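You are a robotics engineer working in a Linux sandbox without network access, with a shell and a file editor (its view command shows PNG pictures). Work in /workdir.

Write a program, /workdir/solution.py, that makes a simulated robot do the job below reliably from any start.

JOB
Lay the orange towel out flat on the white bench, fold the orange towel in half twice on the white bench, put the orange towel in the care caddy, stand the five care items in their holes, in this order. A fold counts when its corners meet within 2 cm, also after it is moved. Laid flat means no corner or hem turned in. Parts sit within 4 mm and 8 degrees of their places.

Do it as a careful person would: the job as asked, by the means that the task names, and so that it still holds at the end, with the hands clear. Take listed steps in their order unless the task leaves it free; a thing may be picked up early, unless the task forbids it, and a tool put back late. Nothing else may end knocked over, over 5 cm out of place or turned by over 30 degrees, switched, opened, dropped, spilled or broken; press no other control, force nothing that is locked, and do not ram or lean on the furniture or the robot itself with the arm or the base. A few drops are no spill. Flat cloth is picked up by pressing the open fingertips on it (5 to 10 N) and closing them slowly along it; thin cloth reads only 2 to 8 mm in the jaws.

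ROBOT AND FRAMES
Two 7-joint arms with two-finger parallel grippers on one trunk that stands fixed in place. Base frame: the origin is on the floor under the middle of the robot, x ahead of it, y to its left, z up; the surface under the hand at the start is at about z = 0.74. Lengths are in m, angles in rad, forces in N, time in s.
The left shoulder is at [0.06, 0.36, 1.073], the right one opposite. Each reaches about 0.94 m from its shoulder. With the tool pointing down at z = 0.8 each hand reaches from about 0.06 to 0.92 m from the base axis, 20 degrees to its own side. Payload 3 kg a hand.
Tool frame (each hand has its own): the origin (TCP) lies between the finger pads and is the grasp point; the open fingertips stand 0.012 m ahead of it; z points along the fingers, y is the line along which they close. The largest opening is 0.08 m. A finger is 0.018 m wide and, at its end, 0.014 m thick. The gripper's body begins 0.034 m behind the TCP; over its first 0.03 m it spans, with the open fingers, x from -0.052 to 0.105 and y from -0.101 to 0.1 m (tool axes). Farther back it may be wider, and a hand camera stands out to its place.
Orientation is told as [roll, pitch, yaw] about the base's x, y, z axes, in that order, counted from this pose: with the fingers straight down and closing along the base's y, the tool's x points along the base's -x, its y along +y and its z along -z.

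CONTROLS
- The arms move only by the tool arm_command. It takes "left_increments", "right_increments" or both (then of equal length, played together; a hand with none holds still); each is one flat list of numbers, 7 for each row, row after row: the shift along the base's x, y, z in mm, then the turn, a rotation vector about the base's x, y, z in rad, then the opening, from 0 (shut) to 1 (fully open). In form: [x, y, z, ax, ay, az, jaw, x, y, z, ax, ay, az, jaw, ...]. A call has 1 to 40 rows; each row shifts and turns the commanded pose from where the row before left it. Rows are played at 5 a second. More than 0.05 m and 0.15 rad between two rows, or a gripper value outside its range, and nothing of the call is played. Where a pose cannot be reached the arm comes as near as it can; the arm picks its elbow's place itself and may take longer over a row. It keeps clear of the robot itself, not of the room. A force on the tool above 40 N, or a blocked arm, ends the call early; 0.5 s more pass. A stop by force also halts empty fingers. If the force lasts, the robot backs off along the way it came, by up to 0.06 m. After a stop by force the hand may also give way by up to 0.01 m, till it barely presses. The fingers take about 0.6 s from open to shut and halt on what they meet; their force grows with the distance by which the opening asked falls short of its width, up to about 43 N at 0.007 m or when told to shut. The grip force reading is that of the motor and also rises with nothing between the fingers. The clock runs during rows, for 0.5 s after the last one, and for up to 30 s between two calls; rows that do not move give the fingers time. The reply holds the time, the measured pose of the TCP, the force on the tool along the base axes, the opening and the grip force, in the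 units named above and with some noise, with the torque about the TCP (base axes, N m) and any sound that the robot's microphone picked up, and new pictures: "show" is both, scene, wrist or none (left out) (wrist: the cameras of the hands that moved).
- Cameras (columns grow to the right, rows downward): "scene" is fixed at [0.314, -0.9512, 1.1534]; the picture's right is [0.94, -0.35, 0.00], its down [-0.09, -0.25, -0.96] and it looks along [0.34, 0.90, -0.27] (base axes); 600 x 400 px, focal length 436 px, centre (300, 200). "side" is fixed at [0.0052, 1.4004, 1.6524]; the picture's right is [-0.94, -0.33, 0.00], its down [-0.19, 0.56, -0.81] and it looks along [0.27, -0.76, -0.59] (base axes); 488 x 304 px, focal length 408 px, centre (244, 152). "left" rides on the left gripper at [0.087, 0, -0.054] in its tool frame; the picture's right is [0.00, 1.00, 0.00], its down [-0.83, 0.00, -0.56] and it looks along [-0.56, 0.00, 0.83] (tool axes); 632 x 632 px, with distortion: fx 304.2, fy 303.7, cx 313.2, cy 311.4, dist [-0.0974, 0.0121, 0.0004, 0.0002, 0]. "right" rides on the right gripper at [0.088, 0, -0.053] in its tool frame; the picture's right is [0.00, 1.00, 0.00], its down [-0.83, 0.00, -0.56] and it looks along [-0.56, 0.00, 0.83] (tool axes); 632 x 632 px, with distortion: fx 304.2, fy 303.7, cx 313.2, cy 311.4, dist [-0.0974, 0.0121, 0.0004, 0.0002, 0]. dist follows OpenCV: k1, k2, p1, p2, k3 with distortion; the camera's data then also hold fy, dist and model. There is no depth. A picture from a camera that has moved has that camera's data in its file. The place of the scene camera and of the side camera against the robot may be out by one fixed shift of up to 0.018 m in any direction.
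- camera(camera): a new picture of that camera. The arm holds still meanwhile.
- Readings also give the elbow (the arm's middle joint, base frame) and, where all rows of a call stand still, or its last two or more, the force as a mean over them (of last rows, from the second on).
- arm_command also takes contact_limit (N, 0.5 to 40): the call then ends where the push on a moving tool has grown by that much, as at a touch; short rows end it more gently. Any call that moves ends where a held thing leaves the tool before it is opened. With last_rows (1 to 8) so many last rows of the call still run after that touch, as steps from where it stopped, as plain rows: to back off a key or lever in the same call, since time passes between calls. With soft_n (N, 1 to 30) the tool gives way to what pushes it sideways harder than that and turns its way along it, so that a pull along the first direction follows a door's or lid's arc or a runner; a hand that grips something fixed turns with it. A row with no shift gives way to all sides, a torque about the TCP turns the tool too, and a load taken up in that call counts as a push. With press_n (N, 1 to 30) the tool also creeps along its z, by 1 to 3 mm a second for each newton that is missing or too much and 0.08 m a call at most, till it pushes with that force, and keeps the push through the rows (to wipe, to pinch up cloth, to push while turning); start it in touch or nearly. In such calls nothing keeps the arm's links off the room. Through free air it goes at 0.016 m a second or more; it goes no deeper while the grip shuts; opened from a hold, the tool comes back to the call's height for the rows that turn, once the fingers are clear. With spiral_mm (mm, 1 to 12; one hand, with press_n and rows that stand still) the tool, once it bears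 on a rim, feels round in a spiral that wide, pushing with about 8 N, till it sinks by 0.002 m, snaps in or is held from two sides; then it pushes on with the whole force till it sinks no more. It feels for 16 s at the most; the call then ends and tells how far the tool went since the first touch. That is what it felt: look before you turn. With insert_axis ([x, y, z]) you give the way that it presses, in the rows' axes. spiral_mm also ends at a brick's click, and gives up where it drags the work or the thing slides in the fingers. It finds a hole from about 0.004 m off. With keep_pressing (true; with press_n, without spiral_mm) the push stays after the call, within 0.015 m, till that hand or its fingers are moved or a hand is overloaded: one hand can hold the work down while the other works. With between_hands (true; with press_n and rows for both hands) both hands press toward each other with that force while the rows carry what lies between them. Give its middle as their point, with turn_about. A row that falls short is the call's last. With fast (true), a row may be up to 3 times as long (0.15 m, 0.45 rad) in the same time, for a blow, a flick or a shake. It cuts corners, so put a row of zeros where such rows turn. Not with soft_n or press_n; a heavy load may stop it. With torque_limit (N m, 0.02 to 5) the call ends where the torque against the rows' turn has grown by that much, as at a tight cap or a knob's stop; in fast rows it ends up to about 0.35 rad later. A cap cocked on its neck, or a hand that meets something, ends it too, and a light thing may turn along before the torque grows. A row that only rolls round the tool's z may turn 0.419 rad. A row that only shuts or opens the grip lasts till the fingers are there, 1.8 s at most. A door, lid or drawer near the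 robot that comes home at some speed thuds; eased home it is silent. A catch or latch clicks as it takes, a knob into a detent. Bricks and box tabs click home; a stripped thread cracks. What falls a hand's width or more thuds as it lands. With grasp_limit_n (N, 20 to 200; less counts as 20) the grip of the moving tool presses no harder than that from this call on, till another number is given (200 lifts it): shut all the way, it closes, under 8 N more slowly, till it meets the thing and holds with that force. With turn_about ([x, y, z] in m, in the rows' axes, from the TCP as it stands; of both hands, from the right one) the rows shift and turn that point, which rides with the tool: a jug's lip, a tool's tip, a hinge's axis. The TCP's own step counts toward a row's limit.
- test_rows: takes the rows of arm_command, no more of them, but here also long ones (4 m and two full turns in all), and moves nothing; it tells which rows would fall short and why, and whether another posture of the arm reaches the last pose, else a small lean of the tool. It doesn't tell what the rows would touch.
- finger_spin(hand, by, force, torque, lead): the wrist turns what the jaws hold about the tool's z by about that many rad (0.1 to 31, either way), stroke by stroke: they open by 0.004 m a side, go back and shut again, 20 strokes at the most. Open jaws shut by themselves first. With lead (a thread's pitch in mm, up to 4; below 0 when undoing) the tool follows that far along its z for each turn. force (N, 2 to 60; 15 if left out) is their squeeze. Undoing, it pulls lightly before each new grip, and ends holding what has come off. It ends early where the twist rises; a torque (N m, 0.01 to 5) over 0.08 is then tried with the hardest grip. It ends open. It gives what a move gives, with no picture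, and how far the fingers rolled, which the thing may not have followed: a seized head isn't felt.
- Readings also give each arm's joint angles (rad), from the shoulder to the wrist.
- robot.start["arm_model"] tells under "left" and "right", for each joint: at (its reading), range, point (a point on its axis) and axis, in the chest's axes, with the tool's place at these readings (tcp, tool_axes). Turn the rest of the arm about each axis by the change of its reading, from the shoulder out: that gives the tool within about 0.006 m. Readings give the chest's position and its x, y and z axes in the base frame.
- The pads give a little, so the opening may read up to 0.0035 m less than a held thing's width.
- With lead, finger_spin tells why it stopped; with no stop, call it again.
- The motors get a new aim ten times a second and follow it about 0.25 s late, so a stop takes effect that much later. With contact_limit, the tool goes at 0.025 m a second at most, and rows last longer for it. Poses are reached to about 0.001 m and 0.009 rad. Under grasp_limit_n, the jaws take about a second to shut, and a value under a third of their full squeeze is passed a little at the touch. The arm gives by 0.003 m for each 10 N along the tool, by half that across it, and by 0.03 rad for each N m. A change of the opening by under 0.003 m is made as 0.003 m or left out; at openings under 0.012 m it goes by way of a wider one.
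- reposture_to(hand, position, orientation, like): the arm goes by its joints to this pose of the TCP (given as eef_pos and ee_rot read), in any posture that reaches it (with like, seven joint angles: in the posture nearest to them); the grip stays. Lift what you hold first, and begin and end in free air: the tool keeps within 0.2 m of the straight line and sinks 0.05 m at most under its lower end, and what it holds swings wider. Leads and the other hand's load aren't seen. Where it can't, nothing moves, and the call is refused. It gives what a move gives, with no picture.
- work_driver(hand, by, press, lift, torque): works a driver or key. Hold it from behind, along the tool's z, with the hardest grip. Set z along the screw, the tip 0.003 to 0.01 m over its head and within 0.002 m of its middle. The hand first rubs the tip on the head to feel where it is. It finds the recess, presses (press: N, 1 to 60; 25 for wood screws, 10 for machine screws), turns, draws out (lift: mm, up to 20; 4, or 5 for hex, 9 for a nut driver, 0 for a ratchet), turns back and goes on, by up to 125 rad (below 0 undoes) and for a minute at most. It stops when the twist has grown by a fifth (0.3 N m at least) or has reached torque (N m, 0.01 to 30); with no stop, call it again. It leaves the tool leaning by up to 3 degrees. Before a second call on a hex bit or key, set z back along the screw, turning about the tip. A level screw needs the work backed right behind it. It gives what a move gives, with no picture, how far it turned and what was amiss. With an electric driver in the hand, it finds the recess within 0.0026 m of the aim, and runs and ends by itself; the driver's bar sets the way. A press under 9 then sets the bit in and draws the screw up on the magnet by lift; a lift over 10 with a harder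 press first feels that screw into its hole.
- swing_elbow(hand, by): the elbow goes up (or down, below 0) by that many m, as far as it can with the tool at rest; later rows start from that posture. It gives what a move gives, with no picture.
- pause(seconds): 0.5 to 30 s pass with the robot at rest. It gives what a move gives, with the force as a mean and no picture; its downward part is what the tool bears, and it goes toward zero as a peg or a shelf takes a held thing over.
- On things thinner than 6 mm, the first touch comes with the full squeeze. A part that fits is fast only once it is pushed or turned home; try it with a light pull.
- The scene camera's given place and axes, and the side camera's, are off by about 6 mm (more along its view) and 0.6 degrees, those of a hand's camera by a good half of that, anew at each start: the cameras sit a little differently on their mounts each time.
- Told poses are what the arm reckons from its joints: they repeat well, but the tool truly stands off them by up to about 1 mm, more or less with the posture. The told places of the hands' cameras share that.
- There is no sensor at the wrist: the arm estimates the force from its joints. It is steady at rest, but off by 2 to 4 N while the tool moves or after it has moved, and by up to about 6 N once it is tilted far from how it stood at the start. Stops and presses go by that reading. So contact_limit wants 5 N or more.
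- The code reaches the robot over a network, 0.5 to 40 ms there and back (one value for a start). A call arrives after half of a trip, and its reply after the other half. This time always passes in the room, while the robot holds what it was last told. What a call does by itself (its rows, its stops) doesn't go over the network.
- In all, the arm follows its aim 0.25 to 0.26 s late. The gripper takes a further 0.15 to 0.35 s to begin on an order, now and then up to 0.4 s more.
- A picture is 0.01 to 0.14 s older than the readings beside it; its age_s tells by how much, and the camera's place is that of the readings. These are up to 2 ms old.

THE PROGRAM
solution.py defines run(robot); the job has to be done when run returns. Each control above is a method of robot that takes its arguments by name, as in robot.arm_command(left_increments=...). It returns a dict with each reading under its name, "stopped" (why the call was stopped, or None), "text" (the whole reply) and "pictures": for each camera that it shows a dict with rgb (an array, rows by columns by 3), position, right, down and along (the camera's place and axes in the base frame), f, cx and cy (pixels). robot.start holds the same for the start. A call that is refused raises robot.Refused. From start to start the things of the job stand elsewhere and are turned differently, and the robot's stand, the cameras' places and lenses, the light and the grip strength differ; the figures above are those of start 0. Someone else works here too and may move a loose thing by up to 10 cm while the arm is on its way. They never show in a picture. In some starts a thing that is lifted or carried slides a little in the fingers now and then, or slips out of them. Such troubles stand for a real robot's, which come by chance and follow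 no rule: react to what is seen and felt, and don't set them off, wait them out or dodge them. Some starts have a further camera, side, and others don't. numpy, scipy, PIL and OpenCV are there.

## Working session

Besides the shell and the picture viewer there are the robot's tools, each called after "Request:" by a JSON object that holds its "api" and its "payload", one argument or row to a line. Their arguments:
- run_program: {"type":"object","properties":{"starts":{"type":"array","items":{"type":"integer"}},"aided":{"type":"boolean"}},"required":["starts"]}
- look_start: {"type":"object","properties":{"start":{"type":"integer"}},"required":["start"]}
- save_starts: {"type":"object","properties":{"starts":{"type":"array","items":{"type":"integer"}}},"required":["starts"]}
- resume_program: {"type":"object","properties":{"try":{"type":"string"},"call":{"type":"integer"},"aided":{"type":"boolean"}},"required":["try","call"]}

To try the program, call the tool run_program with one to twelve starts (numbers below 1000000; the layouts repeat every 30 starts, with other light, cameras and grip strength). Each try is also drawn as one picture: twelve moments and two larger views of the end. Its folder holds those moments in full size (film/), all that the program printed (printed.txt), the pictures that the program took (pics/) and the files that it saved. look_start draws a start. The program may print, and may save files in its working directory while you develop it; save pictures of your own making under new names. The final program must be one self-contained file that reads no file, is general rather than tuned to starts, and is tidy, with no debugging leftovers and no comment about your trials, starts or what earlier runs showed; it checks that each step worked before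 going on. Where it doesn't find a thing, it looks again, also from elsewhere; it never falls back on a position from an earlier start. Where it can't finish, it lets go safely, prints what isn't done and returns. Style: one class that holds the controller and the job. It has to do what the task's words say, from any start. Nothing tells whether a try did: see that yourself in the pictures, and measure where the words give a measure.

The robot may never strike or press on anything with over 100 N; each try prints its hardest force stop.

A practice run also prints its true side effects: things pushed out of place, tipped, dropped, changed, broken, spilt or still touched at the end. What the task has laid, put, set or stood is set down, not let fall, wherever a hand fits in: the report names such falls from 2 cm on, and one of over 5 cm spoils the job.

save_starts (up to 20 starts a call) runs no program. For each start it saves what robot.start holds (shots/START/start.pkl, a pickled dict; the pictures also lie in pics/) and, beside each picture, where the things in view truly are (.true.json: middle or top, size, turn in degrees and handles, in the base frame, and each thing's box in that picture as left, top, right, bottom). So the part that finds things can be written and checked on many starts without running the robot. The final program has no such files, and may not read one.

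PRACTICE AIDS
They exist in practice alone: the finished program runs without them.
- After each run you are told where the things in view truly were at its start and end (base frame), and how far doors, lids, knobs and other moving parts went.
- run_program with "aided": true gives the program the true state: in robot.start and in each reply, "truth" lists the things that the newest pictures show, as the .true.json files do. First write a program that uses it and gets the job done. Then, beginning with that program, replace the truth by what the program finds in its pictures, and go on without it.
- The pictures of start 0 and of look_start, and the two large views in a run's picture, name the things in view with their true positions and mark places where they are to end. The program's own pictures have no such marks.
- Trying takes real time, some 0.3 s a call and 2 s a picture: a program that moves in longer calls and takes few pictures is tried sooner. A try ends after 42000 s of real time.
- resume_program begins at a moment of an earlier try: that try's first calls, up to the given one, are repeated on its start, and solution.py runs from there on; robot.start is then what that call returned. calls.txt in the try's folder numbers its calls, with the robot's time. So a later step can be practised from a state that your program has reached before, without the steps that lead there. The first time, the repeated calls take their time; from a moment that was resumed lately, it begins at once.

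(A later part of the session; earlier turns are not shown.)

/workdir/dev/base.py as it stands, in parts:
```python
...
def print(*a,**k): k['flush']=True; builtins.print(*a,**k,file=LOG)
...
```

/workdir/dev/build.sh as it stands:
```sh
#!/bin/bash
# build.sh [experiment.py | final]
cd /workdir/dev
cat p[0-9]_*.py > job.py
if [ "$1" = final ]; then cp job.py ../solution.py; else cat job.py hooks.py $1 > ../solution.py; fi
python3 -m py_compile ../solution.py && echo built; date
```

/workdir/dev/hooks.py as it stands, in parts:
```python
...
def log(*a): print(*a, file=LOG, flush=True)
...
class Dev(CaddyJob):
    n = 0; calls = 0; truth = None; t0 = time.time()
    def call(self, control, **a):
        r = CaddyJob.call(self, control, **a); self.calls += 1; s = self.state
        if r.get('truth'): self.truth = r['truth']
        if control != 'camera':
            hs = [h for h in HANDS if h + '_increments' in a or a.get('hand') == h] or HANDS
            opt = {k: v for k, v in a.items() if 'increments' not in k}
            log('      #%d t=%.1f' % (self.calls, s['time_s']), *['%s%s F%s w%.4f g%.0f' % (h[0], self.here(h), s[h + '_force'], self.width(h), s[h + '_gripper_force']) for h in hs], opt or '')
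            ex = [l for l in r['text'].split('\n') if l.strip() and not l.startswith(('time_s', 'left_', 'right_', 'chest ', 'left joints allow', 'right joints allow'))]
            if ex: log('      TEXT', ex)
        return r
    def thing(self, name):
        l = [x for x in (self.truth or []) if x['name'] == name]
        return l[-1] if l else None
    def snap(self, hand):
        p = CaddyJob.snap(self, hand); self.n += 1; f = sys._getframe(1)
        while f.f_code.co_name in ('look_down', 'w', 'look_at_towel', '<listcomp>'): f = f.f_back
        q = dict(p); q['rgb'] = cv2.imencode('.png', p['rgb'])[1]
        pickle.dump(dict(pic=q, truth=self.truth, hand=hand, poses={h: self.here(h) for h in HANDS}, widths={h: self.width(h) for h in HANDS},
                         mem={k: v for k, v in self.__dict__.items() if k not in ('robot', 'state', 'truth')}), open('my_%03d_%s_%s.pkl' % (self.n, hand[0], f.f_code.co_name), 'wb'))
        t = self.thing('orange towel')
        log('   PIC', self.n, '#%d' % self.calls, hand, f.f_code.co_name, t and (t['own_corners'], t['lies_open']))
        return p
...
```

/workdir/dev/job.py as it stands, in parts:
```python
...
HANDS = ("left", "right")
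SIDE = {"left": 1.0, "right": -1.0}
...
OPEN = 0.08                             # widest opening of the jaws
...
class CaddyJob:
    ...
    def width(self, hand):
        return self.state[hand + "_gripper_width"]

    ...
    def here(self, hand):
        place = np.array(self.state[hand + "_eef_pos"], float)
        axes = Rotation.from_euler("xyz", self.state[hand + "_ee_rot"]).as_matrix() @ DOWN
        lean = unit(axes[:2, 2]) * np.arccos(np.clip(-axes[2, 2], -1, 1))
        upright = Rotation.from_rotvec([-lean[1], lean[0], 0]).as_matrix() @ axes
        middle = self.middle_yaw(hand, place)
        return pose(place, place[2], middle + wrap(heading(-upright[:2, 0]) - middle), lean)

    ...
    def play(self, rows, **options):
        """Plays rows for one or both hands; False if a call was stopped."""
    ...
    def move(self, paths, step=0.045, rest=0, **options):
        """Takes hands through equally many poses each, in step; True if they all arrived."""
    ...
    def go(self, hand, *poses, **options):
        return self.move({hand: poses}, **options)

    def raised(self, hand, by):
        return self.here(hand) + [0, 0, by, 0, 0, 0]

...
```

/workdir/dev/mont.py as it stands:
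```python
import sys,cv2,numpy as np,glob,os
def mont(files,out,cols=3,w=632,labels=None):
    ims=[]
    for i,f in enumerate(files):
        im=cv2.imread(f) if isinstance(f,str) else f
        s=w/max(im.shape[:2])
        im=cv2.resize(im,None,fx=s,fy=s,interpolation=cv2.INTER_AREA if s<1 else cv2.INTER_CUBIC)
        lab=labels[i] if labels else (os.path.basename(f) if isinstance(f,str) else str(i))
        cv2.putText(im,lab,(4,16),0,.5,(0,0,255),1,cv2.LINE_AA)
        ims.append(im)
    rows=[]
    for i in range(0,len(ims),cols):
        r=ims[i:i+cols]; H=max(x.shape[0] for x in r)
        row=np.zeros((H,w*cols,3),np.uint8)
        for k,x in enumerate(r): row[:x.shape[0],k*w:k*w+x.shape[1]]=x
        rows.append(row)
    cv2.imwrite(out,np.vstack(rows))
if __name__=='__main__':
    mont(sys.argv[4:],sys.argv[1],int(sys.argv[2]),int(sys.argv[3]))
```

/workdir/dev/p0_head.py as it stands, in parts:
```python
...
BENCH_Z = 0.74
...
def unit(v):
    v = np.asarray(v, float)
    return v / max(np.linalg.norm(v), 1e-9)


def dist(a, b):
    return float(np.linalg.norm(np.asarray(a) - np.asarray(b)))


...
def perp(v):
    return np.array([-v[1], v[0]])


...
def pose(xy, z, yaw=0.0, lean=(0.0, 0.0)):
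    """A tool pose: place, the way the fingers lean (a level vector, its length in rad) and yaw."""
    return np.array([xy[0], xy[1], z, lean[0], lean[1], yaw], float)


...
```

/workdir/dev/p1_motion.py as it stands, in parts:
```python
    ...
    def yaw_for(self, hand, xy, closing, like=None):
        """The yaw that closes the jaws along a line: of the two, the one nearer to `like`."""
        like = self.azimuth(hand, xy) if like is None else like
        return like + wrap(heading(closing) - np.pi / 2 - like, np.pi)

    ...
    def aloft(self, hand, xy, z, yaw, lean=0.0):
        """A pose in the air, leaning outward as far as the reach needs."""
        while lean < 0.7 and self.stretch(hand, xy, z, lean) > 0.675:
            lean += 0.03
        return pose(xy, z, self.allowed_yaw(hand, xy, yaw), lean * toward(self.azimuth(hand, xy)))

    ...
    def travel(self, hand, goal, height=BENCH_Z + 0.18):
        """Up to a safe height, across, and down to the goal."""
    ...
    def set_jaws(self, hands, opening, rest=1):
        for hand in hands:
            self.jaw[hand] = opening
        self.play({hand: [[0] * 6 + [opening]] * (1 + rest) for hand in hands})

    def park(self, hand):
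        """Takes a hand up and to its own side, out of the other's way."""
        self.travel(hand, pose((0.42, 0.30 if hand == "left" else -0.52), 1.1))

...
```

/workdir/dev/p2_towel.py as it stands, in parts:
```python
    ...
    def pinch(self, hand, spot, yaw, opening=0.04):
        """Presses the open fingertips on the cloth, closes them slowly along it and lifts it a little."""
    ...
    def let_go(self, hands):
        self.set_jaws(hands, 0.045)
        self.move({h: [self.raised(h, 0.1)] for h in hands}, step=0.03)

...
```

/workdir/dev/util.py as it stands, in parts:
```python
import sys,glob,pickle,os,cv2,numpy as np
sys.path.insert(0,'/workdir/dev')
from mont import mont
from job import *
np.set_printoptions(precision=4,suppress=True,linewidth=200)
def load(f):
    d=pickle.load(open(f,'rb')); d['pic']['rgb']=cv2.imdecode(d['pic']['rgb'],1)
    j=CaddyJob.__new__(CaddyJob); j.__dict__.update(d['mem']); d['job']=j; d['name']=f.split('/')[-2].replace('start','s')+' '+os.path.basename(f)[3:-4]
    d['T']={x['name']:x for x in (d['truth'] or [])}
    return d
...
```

```bash
cd /workdir; for s in 20 0; do grep -A6 '> pinch' runs/008_start$s/log.txt | grep -v 'stops so far' | sed -E 's/\[ *([-0-9.]+) +([-0-9.]+) +([-0-9.]+)[^]]*\] F\[[^,]*,[^,]*, ([^]]*)\]/z\3 Fz\4/g; s/#[0-9]+ t=[0-9.]+ //; s/TEXT.*row ([0-9]+).*left the tool.*/LEFT\1/; s/.press_n.: 8//' | awk '/> pinch/{printf "\n%s:", $3; n=0; next} /^--/{next} {n++; if(n>2) {gsub(/ +/," "); printf "%s |", $0}}' | cut -c1-200; done
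```

```text
right: rz0.763 Fz7.8 w0.0095 g14 {} | rz0.763 Fz8.7 w0.0065 g24  | rz0.788 Fz-1.5 w0.0037 g32  |< pinch True t=31 #23 real=42 |
left: lz0.756 Fz8.7 w0.0070 g3 {} | lz0.756 Fz5.4 w0.0035 g5  | lz0.783 Fz-1.6 w0.0030 g4  |< pinch True t=64 #36 real=131 |
right: rz0.755 Fz2.2 w0.0065 g4 {} | LEFT7 | rz0.755 Fz2.5 w0.0050 g32  | rz0.785 Fz-0.9 w0.0047 g32  |
right: rz0.754 Fz6.6 w0.0100 g14 {} | rz0.754 Fz6.4 w0.0075 g25  | rz0.781 Fz-1.3 w0.0060 g19  |< pinch True t=107 #57 real=257 |
right: rz0.754 Fz5.2 w0.0070 g0 {} | rz0.754 Fz7.0 w0.0022 g26  | rz0.78 Fz-1.9 w0.0022 g26  |< pinch True t=138 #69 real=311 |
left: lz0.753 Fz9.0 w0.0085 g1 {} | lz0.754 Fz9.6 w0.0032 g20  | lz0.781 Fz-1.6 w0.0030 g20  |< pinch True t=168 #82 real=373 |
right: rz0.754 Fz8.6 w0.0110 g17 {} | rz0.754 Fz9.1 w0.0092 g32  | rz0.779 Fz-1.2 w0.0027 g32  |< pinch True t=185 #92 real=422 |
right: rz0.754 Fz-0.8 w0.0085 g0 {} | LEFT7 | rz0.754 Fz-1.0 w0.0027 g19  | rz0.783 Fz-1.5 w0.0027 g19  |
left: lz0.753 Fz7.1 w0.0073 g2 {} | lz0.753 Fz9.5 w0.0025 g26  | lz0.78 Fz-0.5 w0.0025 g25  |< pinch True t=251 #121 real=556 |
right: rz0.755 Fz8.8 w0.0030 g4 {} | rz0.755 Fz8.5 w0.0025 g31  | rz0.78 Fz-1.7 w0.0025 g31  |< pinch True t=265 #131 real=601 |
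right: rz0.754 Fz5.5 w0.0075 g4 {} | rz0.754 Fz5.2 w0.0075 g4  | rz0.771 Fz-1.1 w0.0025 g30  | LEFT3 |
left: lz0.787 Fz7.3 w0.0090 g2 {} | lz0.787 Fz8.6 w0.0000 g25  |
left: lz0.787 Fz8.6 w0.0092 g3 {} |
right: rz0.756 Fz5.8 w0.0110 g17 {} |

right: rz0.754 Fz4.7 w0.0072 g0 {} | rz0.754 Fz20.9 w0.0020 g33  | rz0.781 Fz-0.4 w0.0020 g33  |< pinch True t=26 #19 real=33 |
left: lz0.754 Fz8.1 w0.0095 g9 {} | lz0.755 Fz8.8 w0.0062 g31  | lz0.78 Fz0.2 w0.0026 g16  |< pinch True t=54 #32 real=88 |
right: rz0.755 Fz7.5 w0.0081 g3 {} | rz0.755 Fz7.7 w0.0023 g27  | rz0.78 Fz0.0 w0.0022 g27  |< pinch True t=71 #42 real=136 |
right: rz0.755 Fz2.0 w0.0066 g1 {} | rz0.755 Fz3.1 w0.0023 g37  | rz0.782 Fz-1.2 w0.0023 g37  |< pinch True t=103 #58 real=206 |
left: lz0.754 Fz8.9 w0.0075 g2 {} | lz0.754 Fz9.0 w0.0025 g31  | lz0.78 Fz0.6 w0.0023 g31  |< pinch True t=134 #71 real=265 |
right: rz0.755 Fz7.0 w0.0097 g17 {} | rz0.755 Fz8.0 w0.0079 g37  | rz0.782 Fz0.6 w0.0036 g43  |< pinch True t=149 #81 real=312 |
left: lz0.753 Fz7.9 w0.0079 g2 {} | lz0.754 Fz6.3 w0.0023 g28  | lz0.78 Fz-2.1 w0.0023 g28  |< pinch True t=185 #98 real=394 |
right: rz0.755 Fz1.4 w0.0085 g0 {} | LEFT7 | rz0.755 Fz1.9 w0.0029 g26  | rz0.784 Fz1.2 w0.0029 g26  |
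right: rz0.753 Fz7.4 w0.0078 g2 {} | rz0.753 Fz5.5 w0.0000 g11  | rz0.78 Fz-0.4 w0.0000 g10  | rz0.78 Fz0.0 w0.0447 g0  |
right: rz0.753 Fz8.1 w0.0065 g4 {} | rz0.753 Fz8.5 w0.0022 g40  | rz0.779 Fz-0.1 w0.0021 g40  |< pinch True t=253 #125 real=589 |
right: rz0.754 Fz7.0 w0.0081 g2 {} | rz0.754 Fz7.7 w0.0035 g31  | rz0.781 Fz1.1 w0.0032 g31  |< pinch True t=284 #137 real=650 |
left: lz0.754 Fz7.0 w0.0101 g16 {} | lz0.754 Fz6.9 w0.0032 g13  | lz0.781 Fz-0.2 w0.0032 g13  |< pinch True t=319 #150 real=724 |
right: rz0.754 Fz6.0 w0.0087 g5 {} | rz0.754 Fz5.9 w0.0087 g5  | rz0.781 Fz-0.9 w0.0032 g28  |< pinch True t=341 #160 real=793 |
right: rz0.753 Fz6.7 w0.0072 g3 {} | rz0.753 Fz7.7 w0.0032 g43  | rz0.78 Fz0.2 w0.0031 g43  |< pinch True t=374 #176 real=873 |
```

```bash
cd /workdir/dev; python3 - <<'E'
s=open('hooks.py').read()
s=s.replace("'left joints allow', 'right joints allow'))]","'left joints allow', 'right joints allow', 'stops so far'))]")
s=s.replace("""    n = 0; calls = 0; truth = None; t0 = time.time()
""","""    n = 0; calls = 0; truth = None; t0 = time.time()
    def __init__(self, robot):
        if 'arm_model' not in robot.start:
            robot.start['arm_model'] = {h: {'point': [[0.06, 0.36 * SIDE[h], 0]] * 2} for h in HANDS}
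        CaddyJob.__init__(self, robot)
        if 'MEM' in globals() and robot.start['time_s'] > 1:
            self.__dict__.update({k: v for k, v in pickle.loads(MEM).items() if k not in ('jaw', 'n', 'calls')})
            self.calls = CALLS
            self.jaw = {h: 0.0 if self.width(h) < 0.012 else min(self.width(h), OPEN) for h in HANDS}
    def view(self, cam, name):
        p = self.call('camera', camera=cam)['pictures'][cam]; self.n += 1
        cv2.imwrite('my_%03d_%s_%s.png' % (self.n, cam, name), p['rgb'][:, :, ::-1]); t = self.thing('orange towel')
        log('   VIEW', self.n, '#%d' % self.calls, cam, name, t and (t['own_corners'], t['lies_open']))
""")
open('hooks.py','w').write(s)
open('mem.py','w').write('''import sys,glob,pickle
# mem.py RUN CALL : memory of the last picture taken up to that call
run,call=sys.argv[1],int(sys.argv[2]); best=None
for f in sorted(glob.glob('/workdir/runs/%s/my_*.pkl'%run)):
    m=pickle.load(open(f,'rb'))['mem']
    if best is None or m['calls']<=call: best=m
print('MEM = %r\\nCALLS = %d'%(pickle.dumps(best),call))
''')
open('build.sh','w').write('''#!/bin/bash
# build.sh [experiment.py|-] [RUN CALL]  |  build.sh final
cd /workdir/dev
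cat p[0-9]_*.py > job.py
if [ "$1" = final ]; then cp job.py ../solution.py; else
  cat job.py hooks.py > ../solution.py
  if [ -n "$1" -a "$1" != - ]; then cat $1 >> ../solution.py; fi
  if [ -n "$2" ]; then python3 mem.py $2 $3 >> ../solution.py; fi
fi
python3 -m py_compile ../solution.py && echo built; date
''')
E
cat > e6.py <<'E'
def experiment(j):
    j.view('scene','hang'); j.view('left','hang'); j.view('right','hang')
    j.move({h:[j.raised(h,0.06)] for h in HANDS},rest=10); j.view('scene','high')
    for k in range(2):
        rows=[[-70,0,0,0,0,0,0],[-70,0,0,0,0,0,0],[70,0,0,0,0,0,0],[70,0,0,0,0,0,0]]*2+[[0]*7]*8
        j.play({h:[list(r) for r in rows] for h in HANDS},fast=True); j.view('scene','swung')
    rows=[[0,0,80,0,0,0,0],[0]*7,[0,0,-80,0,0,0,0],[0]*7]*3+[[0]*7]*8
    j.play({h:[list(r) for r in rows] for h in HANDS},fast=True); j.view('scene','bounced')
    j.go('right',j.here('right')+[0,-0.03,0,0,0,0],step=.01,rest=3); j.view('scene','taut')
    j.go('right',j.here('right')+[0,-0.015,0,0,0,0],step=.01,rest=3); j.view('scene','taut'); j.view('left','taut'); j.view('right','taut')
E
./build.sh e6.py 008_start20 58
```

```text
built
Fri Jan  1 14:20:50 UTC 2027
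```

Request:
{"api": "resume_program", "payload": {
  "try": "008_start20",
  "call": 58,
  "aided": true
}}

```text
start 20: the program ran to its end; ended at 132 s after 17 calls; force stops 0; side effects: orange towel is still touched; picture: runs/009_start20/film.png
truly, at the start (base frame, m): orange towel middle [0.641, -0.362, 0.764], its own corners [[0.681, -0.466, 0.746], [0.619, -0.394, 0.741], [0.705, -0.286, 0.763], [0.61, -0.406, 0.741]], 19% lying open; white bench top [0.74, 0.029, 0.74], turned 90.0 degrees; care caddy top [0.515, 0.004, 0.744], turned 90.0 degrees; green solution bottle middle [0.592, 0.199, 0.794], turned -90.0 degrees; mini whitener bottle middle [0.406, 0.199, 0.788], turned -90.0 degrees; round dauber brush middle [0.652, 0.199, 0.79], turned -90.0 degrees; suede eraser middle [0.528, 0.199, 0.779], turned -90.0 degrees; cedar block middle [0.466, 0.199, 0.775], turned -90.0 degrees; stock board middle [0.53, 0.199, 0.744], turned -90.0 degrees; care caddy middle [0.545, 0.004, 0.758], turned -90.0 degrees; folded grey shorts middle [0.536, 0.429, 0.764], turned -89.0 degrees; folded black shorts middle [0.528, 0.426, 0.748], turned -91.0 degrees
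truly, at the end (base frame, m): orange towel middle [0.677, -0.328, 0.964], its own corners [[0.657, -0.202, 1.071], [0.684, -0.216, 0.843], [0.639, -0.491, 0.809], [0.671, -0.513, 1.078]], 15% lying open; white bench top [0.74, 0.029, 0.74], turned 90.0 degrees; care caddy top [0.515, 0.004, 0.744], turned 90.0 degrees; green solution bottle middle [0.592, 0.199, 0.794], turned -90.0 degrees; mini whitener bottle middle [0.406, 0.199, 0.788], turned -90.0 degrees; round dauber brush middle [0.652, 0.199, 0.79], turned -90.0 degrees; suede eraser middle [0.528, 0.199, 0.779], turned -90.0 degrees; cedar block middle [0.466, 0.199, 0.775], turned -90.0 degrees; care caddy middle [0.545, 0.004, 0.758], turned -90.0 degrees
```

```bash
cd /workdir/dev; cut -c1-220 ../runs/009_start20/log.txt; python3 - <<'E'
import cv2,glob
from mont import mont
ims=[];lab=[]
for f in sorted(glob.glob('/workdir/runs/009_start20/my_*.png')):
    im=cv2.imread(f)
    if 'scene' in f: im=im[20:340,140:460]
    ims.append(im); lab.append(f.split('/')[-1][3:-4])
mont(ims,'/workdir/v/a.png',4,460,lab)
E
```

```text
   VIEW 1 #59 scene hang ([[0.68, -0.2, 0.989], [0.679, -0.133, 0.776], [0.613, -0.462, 0.755], [0.671, -0.471, 1.018]], 0.16)
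   VIEW 2 #60 left hang ([[0.68, -0.2, 0.989], [0.683, -0.134, 0.775], [0.615, -0.459, 0.755], [0.671, -0.471, 1.018]], 0.15)
   VIEW 3 #61 right hang ([[0.68, -0.2, 0.989], [0.688, -0.134, 0.774], [0.617, -0.457, 0.754], [0.671, -0.471, 1.018]], 0.14)
      #62 t=115.2 l[ 0.677 -0.171  1.082  0.251 -0.213 -0.791] F[0.5, 1.4, 0.2] w0.0030 g4 r[ 0.677 -0.471  1.083  0.004  0.002 -0.031] F[-0.5, 3.6, -1.3] w0.0022 g32 
   VIEW 4 #63 scene high ([[0.681, -0.201, 1.048], [0.682, -0.159, 0.83], [0.612, -0.46, 0.815], [0.67, -0.471, 1.078]], 0.14)
      #64 t=119.2 l[ 0.677 -0.171  1.082  0.253 -0.216 -0.787] F[1.9, -0.2, 1.3] w0.0030 g4 r[ 0.677 -0.47   1.082  0.004  0.002 -0.031] F[0.8, 1.2, -1.4] w0.0022 g32 {'fast': True}
   VIEW 5 #65 scene swung ([[0.677, -0.204, 1.053], [0.64, -0.176, 0.824], [0.593, -0.467, 0.82], [0.67, -0.47, 1.078]], 0.19)
      #66 t=123.2 l[ 0.676 -0.171  1.083  0.253 -0.216 -0.787] F[1.5, -0.9, 0.0] w0.0030 g4 r[ 0.677 -0.471  1.081  0.004  0.002 -0.031] F[1.5, 2.1, 0.0] w0.0022 g32 {'fast': True}
   VIEW 6 #67 scene swung ([[0.678, -0.203, 1.052], [0.638, -0.178, 0.825], [0.593, -0.469, 0.819], [0.67, -0.471, 1.078]], 0.19)
      #68 t=128.3 l[ 0.677 -0.171  1.082  0.253 -0.216 -0.787] F[-0.4, -1.1, -0.1] w0.0030 g4 r[ 0.677 -0.471  1.082  0.004  0.002 -0.031] F[-0.2, 0.6, -1.8] w0.0022 g32 {'fast': True}
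   VIEW 7 #69 scene bounced ([[0.683, -0.201, 1.048], [0.674, -0.165, 0.821], [0.608, -0.455, 0.816], [0.67, -0.471, 1.078]], 0.14)
      #70 t=130.3 r[ 0.678 -0.5    1.082  0.003  0.007 -0.028] F[0.0, 5.6, -1.2] w0.0025 g32 
   VIEW 8 #71 scene taut ([[0.664, -0.206, 1.064], [0.675, -0.201, 0.834], [0.627, -0.486, 0.811], [0.671, -0.499, 1.078]], 0.16)
      #72 t=131.9 r[ 0.678 -0.512  1.082  0.004  0.009 -0.024] F[1.2, 10.4, 0.4] w0.0030 g32 
   VIEW 9 #73 scene taut ([[0.657, -0.203, 1.071], [0.684, -0.219, 0.842], [0.64, -0.492, 0.809], [0.671, -0.513, 1.078]], 0.15)
   VIEW 10 #74 left taut ([[0.657, -0.202, 1.071], [0.684, -0.218, 0.843], [0.64, -0.491, 0.809], [0.671, -0.513, 1.078]], 0.15)
   VIEW 11 #75 right taut ([[0.657, -0.202, 1.071], [0.684, -0.216, 0.843], [0.639, -0.491, 0.809], [0.671, -0.513, 1.078]], 0.15)
END {mount: {left: [0.    0.001 0.   ], right: [0.002 0.    0.   ]}, near_x: 0.3420, right_y: -0.5550, caddy: {middle: [0.546 0.007], along: [1. 0.]}}
```

View /workdir/v/a.png

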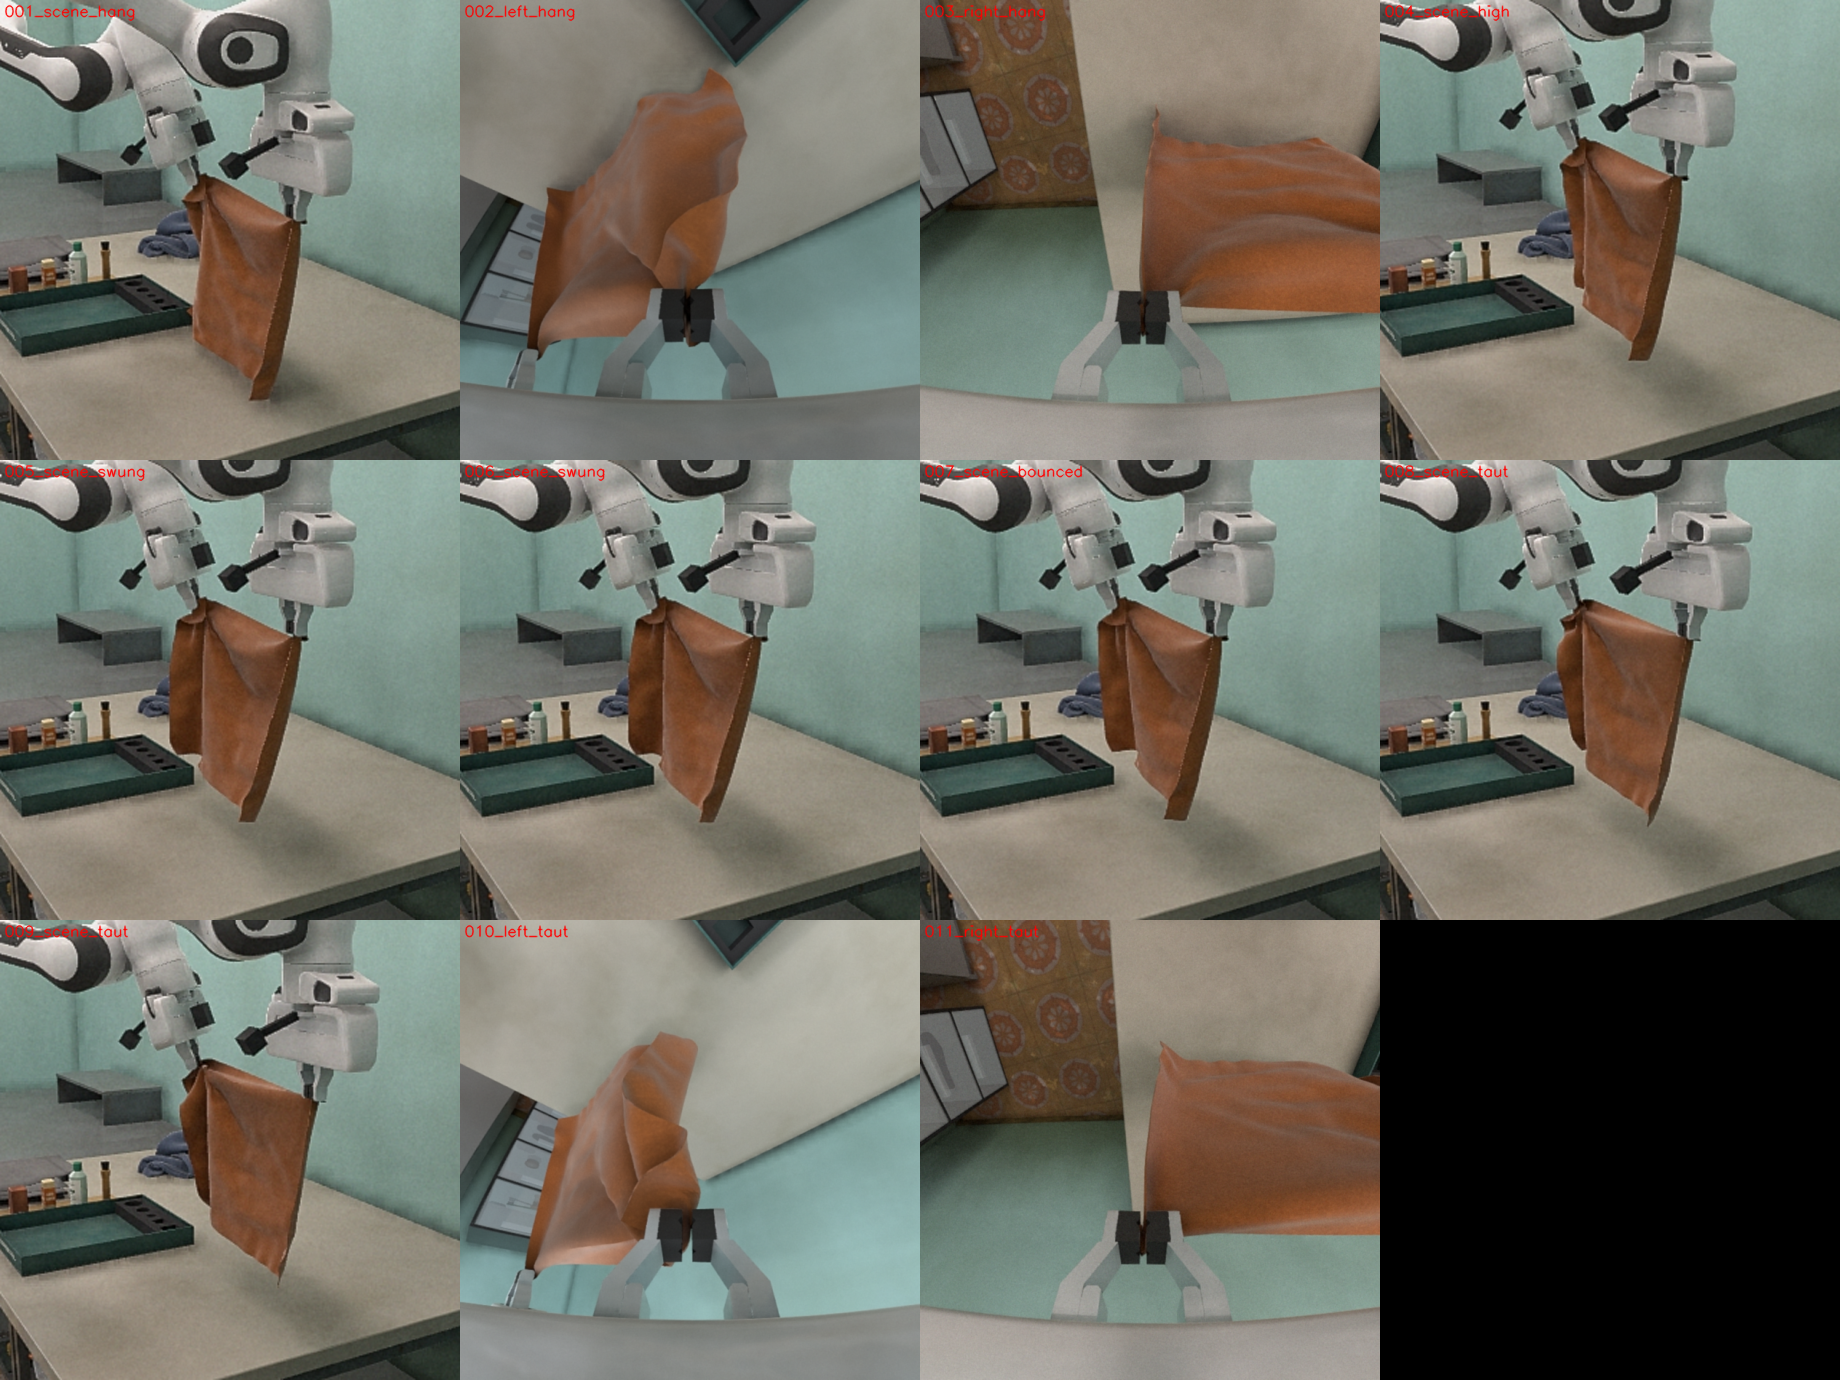

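```bash
cd /workdir/dev; cat > e7.py <<'E'
def corners(j): return np.array(j.thing('orange towel')['own_corners'])
def experiment(j):
    yaws={h:j.here(h)[5] for h in HANDS}
    j.move({h:[j.aloft(h,(0.39,j.here(h)[1]),0.77,yaws[h])] for h in HANDS},step=0.025)
    j.let_go(HANDS); j.park('left')
    for n,(hem,inset,side,op) in enumerate([(0,.004,.015,.04),(1,.010,.015,.04),(0,.016,.015,.04),(1,.022,.015,.04),(0,.010,.03,.04),(1,.0,.015,.04),(0,.010,.008,.04),(1,.012,.015,.03)]):
        j.jaw['right']=OPEN
        j.travel('right',pose((0.66,-0.48),0.9,0,(-0.3,0))); j.view('right','pre%d'%n)
        c=corners(j)[:,:2]; u=unit(np.array([-0.1,1.0])); u=unit(c[1]-c[2]); v=perp(u)*np.sign(perp(u)@(c[3]-c[2]))
        along,closing=(u,v) if hem==0 else (v,u)
        spot=c[2]+side*along+inset*closing
        yaw=j.yaw_for('right',spot,closing,0.5)
        ok=j.pinch('right',spot,yaw,op)
        if not ok: continue
        j.go('right',j.raised('right',0.02),step=.01,rest=1)
        j.view('right','held%d'%n); d=corners(j)[2]-j.here('right')[:3]
        log('RES',n,hem,inset,side,op,'corner along %.3f inward %.3f up %.3f w %.4f g %.0f'%(d[:2]@along,d[:2]@closing,d[2],j.width('right'),j.state['right_gripper_force']))
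        end=c[2]+side*along+0.02*closing
        j.go('right',pose(end,0.757,yaw),step=.012)
        j.set_jaws(['right'],0.025)
        j.go('right',pose(end-0.045*closing,0.7555,yaw),pose(end-0.045*closing,0.8,yaw),step=.012)
    j.jaw['right']=OPEN
    j.travel('right',pose((0.66,-0.48),0.9,0,(-0.3,0))); j.view('right','post')
    c=corners(j)[:,:2]; u=unit(c[1]-c[2]); v=perp(u)*np.sign(perp(u)@(c[3]-c[2]))
    spot=c[2]+.015*u+.012*v; yaw=j.yaw_for('right',spot,v,0.5)
    j.pinch('right',spot,yaw)
    j.go('right',pose((0.55,-0.35),1.3,yaw),rest=10); j.view('scene','hang')
    rows=[[0,0,-80,0,0,0,0],[0]*7,[0,0,80,0,0,0,0],[0]*7]*3+[[0]*7]*8
    j.play({'right':rows},fast=True); j.view('scene','bounced')
    j.go('right',pose((0.55,-0.35),1.3,yaw-1.5),rest=20); j.view('scene','turned')
E
./build.sh e7.py 008_start20 58
```

```text
built
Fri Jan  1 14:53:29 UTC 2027
```

Request:
{"api": "resume_program", "payload": {
  "try": "008_start20",
  "call": 58,
  "aided": true
}}

```text
start 20: the program ran to its end; ended at 324 s after 113 calls; force stops 0; side effects: orange towel is still touched; picture: runs/010_start20/film.png
truly, at the start (base frame, m): orange towel middle [0.641, -0.362, 0.764], its own corners [[0.681, -0.466, 0.746], [0.619, -0.394, 0.741], [0.705, -0.286, 0.763], [0.61, -0.406, 0.741]], 19% lying open; white bench top [0.74, 0.029, 0.74], turned 90.0 degrees; care caddy top [0.515, 0.004, 0.744], turned 90.0 degrees; green solution bottle middle [0.592, 0.199, 0.794], turned -90.0 degrees; mini whitener bottle middle [0.406, 0.199, 0.788], turned -90.0 degrees; round dauber brush middle [0.652, 0.199, 0.79], turned -90.0 degrees; suede eraser middle [0.528, 0.199, 0.779], turned -90.0 degrees; cedar block middle [0.466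, 0.199, 0.775], turned -90.0 degrees; stock board middle [0.53, 0.199, 0.744], turned -90.0 degrees; care caddy middle [0.545, 0.004, 0.758], turned -90.0 degrees; folded grey shorts middle [0.536, 0.429, 0.764], turned -89.0 degrees; folded black shorts middle [0.528, 0.426, 0.748], turned -91.0 degrees
truly, at the end (base frame, m): orange towel middle [0.572, -0.34, 1.089], its own corners [[0.545, -0.303, 0.879], [0.566, -0.371, 0.994], [0.518, -0.364, 1.29], [0.524, -0.327, 1.023]], 11% lying open; white bench top [0.74, 0.029, 0.74], turned 90.0 degrees; care caddy top [0.515, 0.004, 0.744], turned 90.0 degrees; green solution bottle middle [0.592, 0.199, 0.794], turned -90.0 degrees; mini whitener bottle middle [0.406, 0.199, 0.788], turned -90.0 degrees; round dauber brush middle [0.652, 0.199, 0.79], turned -90.0 degrees; suede eraser middle [0.528, 0.199, 0.779], turned -90.0 degrees; cedar block middle [0.466, 0.199, 0.775], turned -90.0 degrees; folded grey shorts middle [0.536, 0.429, 0.764], turned -89.0 degrees; stock board middle [0.53, 0.199, 0.744], turned -90.0 degrees; folded black shorts middle [0.528, 0.426, 0.748], turned -91.0 degrees
```

```bash
cd /workdir/dev; grep -E 'RES|TEXT|< pinch|VIEW.*(pre|post|scene)' ../runs/010_start20/log.txt | cut -c1-170; python3 - <<'E'
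import cv2,glob
from mont import mont
ims=[];lab=[]
for f in sorted(glob.glob('/workdir/runs/010_start20/my_*.png')):
    im=cv2.imread(f)
    if 'scene' in f: im=im[0:340,130:470]
    elif 'held' in f: im=im[150:520,130:500]
    else: im=im[0:400,116:516]
    ims.append(im); lab.append(f.split('/')[-1][3:-4])
mont(ims,'/workdir/v/a.png',6,310,lab)
E
```

```text
   VIEW 1 #64 right pre0 ([[0.41, -0.189, 0.741], [0.606, -0.146, 0.743], [0.567, -0.444, 0.741], [0.401, -0.483, 0.773]], 0.8)
< pinch True t=144 #69 real=84
RES 0 0 0.004 0.015 0.04 corner along -0.048 inward 0.003 up -0.056 w 0.0020 g 17
   VIEW 3 #76 right pre1 ([[0.416, -0.189, 0.741], [0.612, -0.16, 0.742], [0.612, -0.499, 0.741], [0.421, -0.497, 0.773]], 0.82)
< pinch True t=163 #81 real=124
RES 1 1 0.01 0.015 0.04 corner along -0.035 inward 0.017 up 0.003 w 0.0027 g 32
   VIEW 5 #88 right pre2 ([[0.421, -0.194, 0.741], [0.622, -0.175, 0.743], [0.648, -0.511, 0.741], [0.418, -0.51, 0.774]], 0.83)
      TEXT ['stopped in row 7 (right hand): the held thing left the tool; the commanded pose is now the measured one']
< pinch True t=182 #93 real=162
RES 2 0 0.016 0.015 0.04 corner along -0.032 inward -0.022 up -0.023 w 0.0022 g 32
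   VIEW 7 #100 right pre3 ([[0.427, -0.197, 0.741], [0.628, -0.184, 0.742], [0.686, -0.535, 0.741], [0.447, -0.53, 0.773]], 0.86)
< pinch True t=206 #105 real=209
RES 3 1 0.022 0.015 0.04 corner along -0.017 inward 0.000 up -0.013 w 0.0020 g 33
   VIEW 9 #112 right pre4 ([[0.433, -0.204, 0.741], [0.637, -0.191, 0.743], [0.689, -0.549, 0.741], [0.459, -0.538, 0.773]], 0.85)
< pinch True t=225 #117 real=245
RES 4 0 0.01 0.03 0.04 corner along -0.027 inward 0.002 up -0.010 w 0.0025 g 23
   VIEW 11 #124 right pre5 ([[0.44, -0.218, 0.741], [0.641, -0.194, 0.742], [0.713, -0.543, 0.741], [0.484, -0.553, 0.773]], 0.85)
< pinch True t=248 #129 real=292
RES 5 1 0.0 0.015 0.04 corner along -0.028 inward -0.002 up -0.008 w 0.0018 g 32
   VIEW 13 #136 right pre6 ([[0.461, -0.243, 0.741], [0.661, -0.217, 0.743], [0.733, -0.576, 0.733], [0.492, -0.589, 0.747]], 0.85)
< pinch True t=270 #141 real=332
RES 6 0 0.01 0.008 0.04 corner along -0.000 inward -0.001 up -0.023 w 0.0018 g 27
   VIEW 15 #148 right pre7 ([[0.466, -0.248, 0.741], [0.67, -0.228, 0.743], [0.734, -0.574, 0.722], [0.497, -0.592, 0.728]], 0.83)
      TEXT ['stopped in row 7 (right hand): the held thing left the tool; the commanded pose is now the measured one']
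< pinch True t=288 #153 real=366
RES 7 1 0.012 0.015 0.03 corner along -0.016 inward -0.001 up -0.020 w 0.0020 g 24
   VIEW 17 #160 right post ([[0.476, -0.262, 0.741], [0.678, -0.241, 0.743], [0.742, -0.567, 0.707], [0.508, -0.59, 0.701]], 0.79)
< pinch True t=307 #165 real=403
   VIEW 18 #167 scene hang ([[0.497, -0.345, 0.88], [0.577, -0.338, 0.994], [0.566, -0.381, 1.289], [0.522, -0.37, 1.024]], 0.11)
   VIEW 19 #169 scene bounced ([[0.499, -0.341, 0.879], [0.571, -0.345, 0.995], [0.567, -0.38, 1.29], [0.515, -0.368, 1.024]], 0.1)
   VIEW 20 #171 scene turned ([[0.545, -0.303, 0.879], [0.566, -0.371, 0.994], [0.518, -0.364, 1.29], [0.524, -0.327, 1.023]], 0.11)
```

View /workdir/v/a.png

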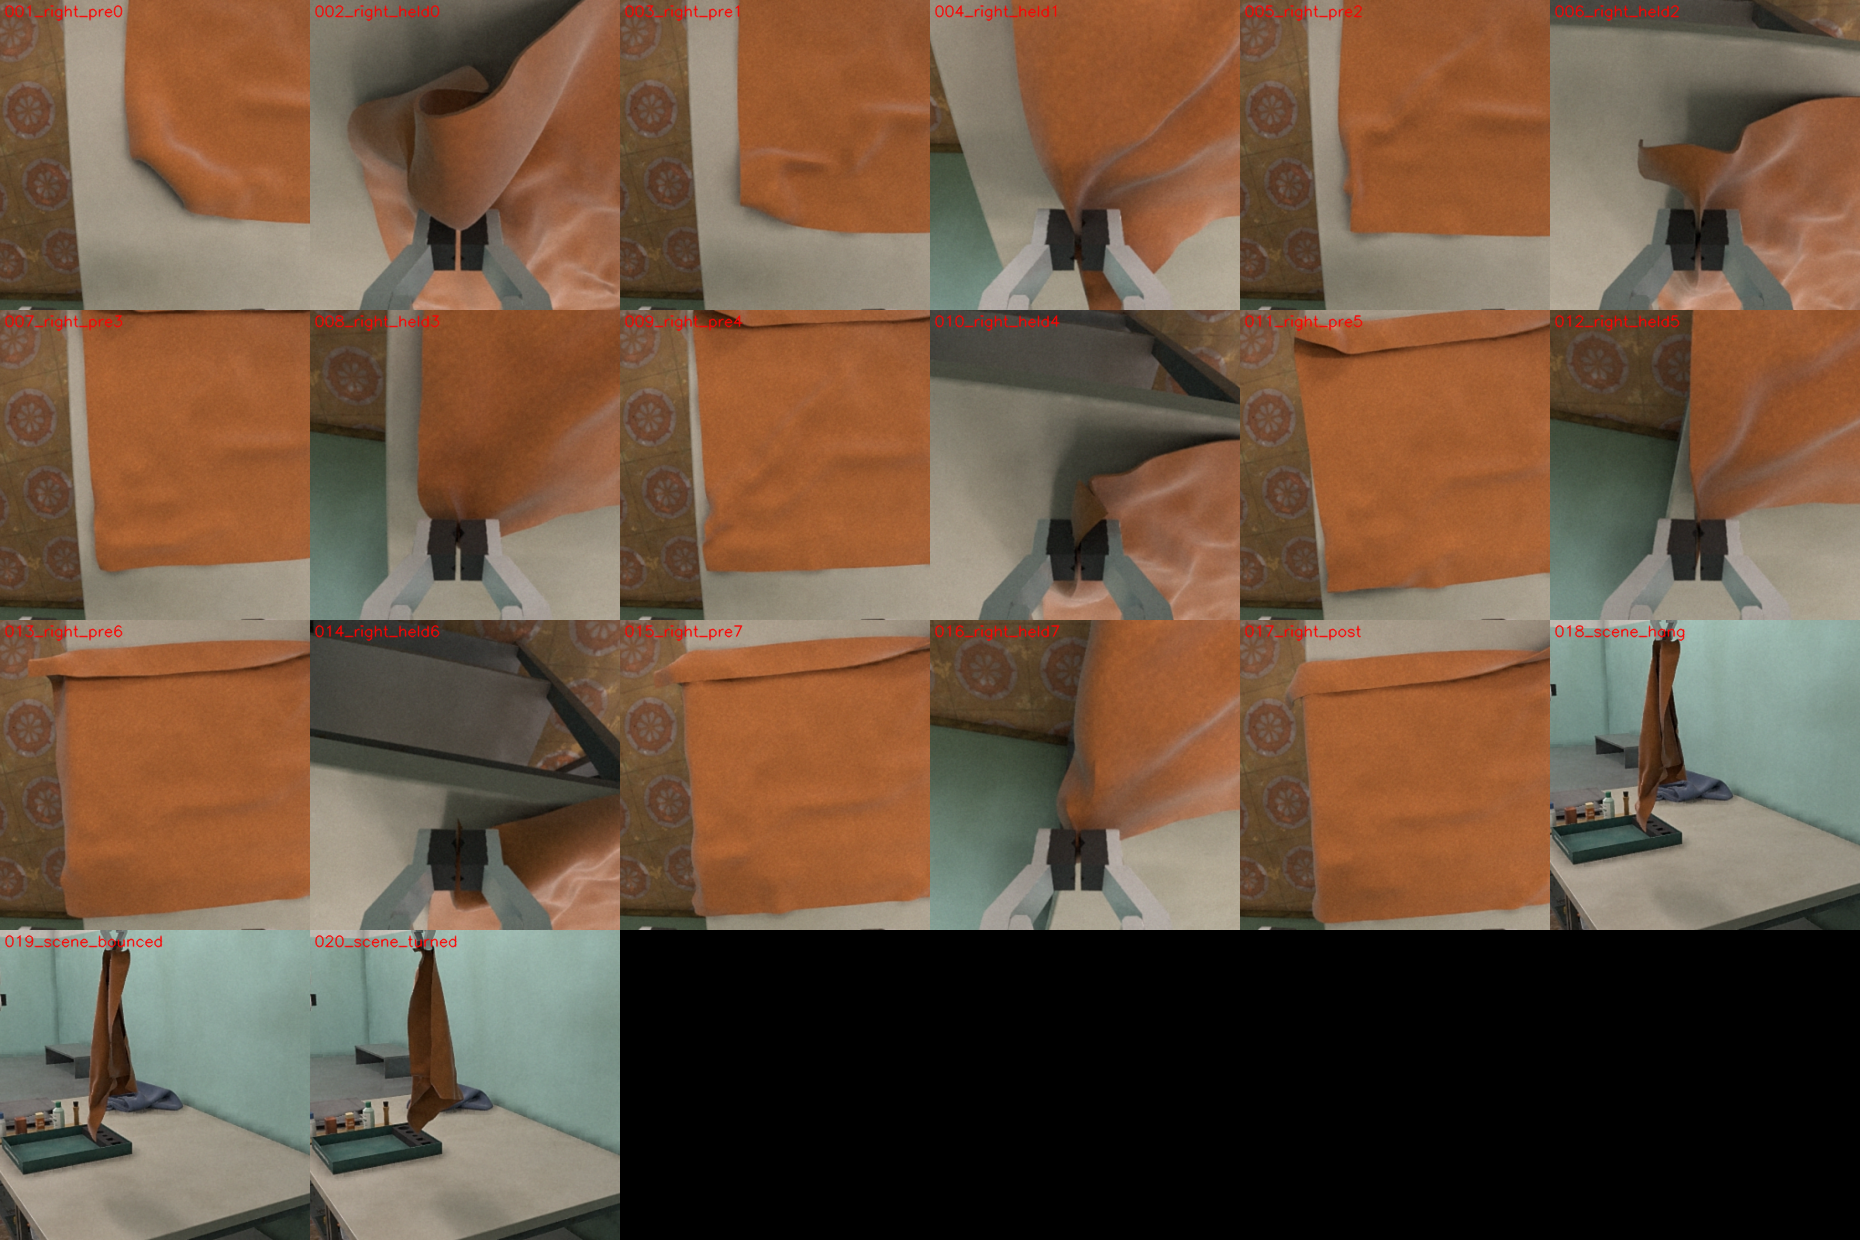

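```bash
cd /workdir/dev; cat > e8.py <<'E'
def corners(j): return np.array(j.thing('orange towel')['own_corners'])
def look(j,name,xy=(0.52,-0.34),h=0.42):
    j.jaw['right']=OPEN
    j.travel('right',pose((xy[0]+.06,xy[1]),BENCH_Z+h-.03,0,(-0.3,0))); j.view('right',name)
def wipe(j,hand,a,b,f=5,yaw=None,gap=0.0):
    a=np.array(a);b=np.array(b)
    yaw=j.yaw_for(hand,a,perp(b-a)) if yaw is None else yaw
    j.jaw[hand]=gap
    j.travel(hand,pose(a,0.80,yaw),0.88); j.go(hand,pose(a,0.762,yaw),step=.02)
    n=int(dist(a,b)/0.008)+1; d=(b-a)/n*1000
    j.play({hand:[[0]*6+[gap]]*5+[[d[0],d[1],0,0,0,0,gap]]*n},press_n=f)
    j.go(hand,j.raised(hand,.08))
def experiment(j):
    yaws={h:j.here(h)[5] for h in HANDS}
    j.move({h:[j.aloft(h,(0.39,j.here(h)[1]-0.025),0.77,yaws[h])] for h in HANDS},step=0.025)
    j.let_go(HANDS); j.park('left')
    look(j,'all'); c=corners(j)[:,:2]
    look(j,'c1',c[1],.15); look(j,'c0',c[0],.15); look(j,'c3',c[3],.15)
    wipe(j,'right',c[1]+(.012,.012),c[1]+(.05,.035)); look(j,'c1wiped',c[1],.2); look(j,'all'); c=corners(j)[:,:2]
    wipe(j,'right',c[0]+(-.012,.012),c[0]+(.05,-.05)); look(j,'c0rolled',c[0],.2); look(j,'all'); c=corners(j)[:,:2]
    m=(c[3]+c[0])/2
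    wipe(j,'right',(c[3][0]+.0,m[1]),(c[3][0]-.04,m[1])); look(j,'all')
E
./build.sh e8.py 008_start20 58
```

```text
built
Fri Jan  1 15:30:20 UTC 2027
```

Request:
{"api": "resume_program", "payload": {
  "try": "008_start20",
  "call": 58,
  "aided": true
}}

```text
start 20: the program ran to its end; ended at 171 s after 34 calls; force stops 0; side effects: none; picture: runs/011_start20/film.png
truly, at the start (base frame, m): orange towel middle [0.641, -0.362, 0.764], its own corners [[0.681, -0.466, 0.746], [0.619, -0.394, 0.741], [0.705, -0.286, 0.763], [0.61, -0.406, 0.741]], 19% lying open; white bench top [0.74, 0.029, 0.74], turned 90.0 degrees; care caddy top [0.515, 0.004, 0.744], turned 90.0 degrees; green solution bottle middle [0.592, 0.199, 0.794], turned -90.0 degrees; mini whitener bottle middle [0.406, 0.199, 0.788], turned -90.0 degrees; round dauber brush middle [0.652, 0.199, 0.79], turned -90.0 degrees; suede eraser middle [0.528, 0.199, 0.779], turned -90.0 degrees; cedar block middle [0.466, 0.199, 0.775], turned -90.0 degrees; stock board middle [0.53, 0.199, 0.744], turned -90.0 degrees; care caddy middle [0.545, 0.004, 0.758], turned -90.0 degrees; folded grey shorts middle [0.536, 0.429, 0.764], turned -89.0 degrees; folded black shorts middle [0.528, 0.426, 0.748], turned -91.0 degrees
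truly, at the end (base frame, m): orange towel middle [0.498, -0.32, 0.745], its own corners [[0.453, -0.199, 0.741], [0.623, -0.166, 0.742], [0.549, -0.462, 0.741], [0.383, -0.486, 0.772]], 79% lying open; white bench top [0.74, 0.029, 0.74], turned 90.0 degrees; care caddy top [0.516, 0.006, 0.744], turned 90.0 degrees; green solution bottle middle [0.592, 0.199, 0.794], turned -90.0 degrees; mini whitener bottle middle [0.406, 0.199, 0.788], turned -90.0 degrees; round dauber brush middle [0.652, 0.199, 0.79], turned -90.0 degrees; suede eraser middle [0.528, 0.199, 0.779], turned -90.0 degrees; cedar block middle [0.466, 0.199, 0.775], turned -90.0 degrees; folded grey shorts middle [0.536, 0.429, 0.764], turned -89.0 degrees; stock board middle [0.53, 0.199, 0.744], turned -90.0 degrees; folded black shorts middle [0.528, 0.426, 0.748], turned -91.0 degrees
```

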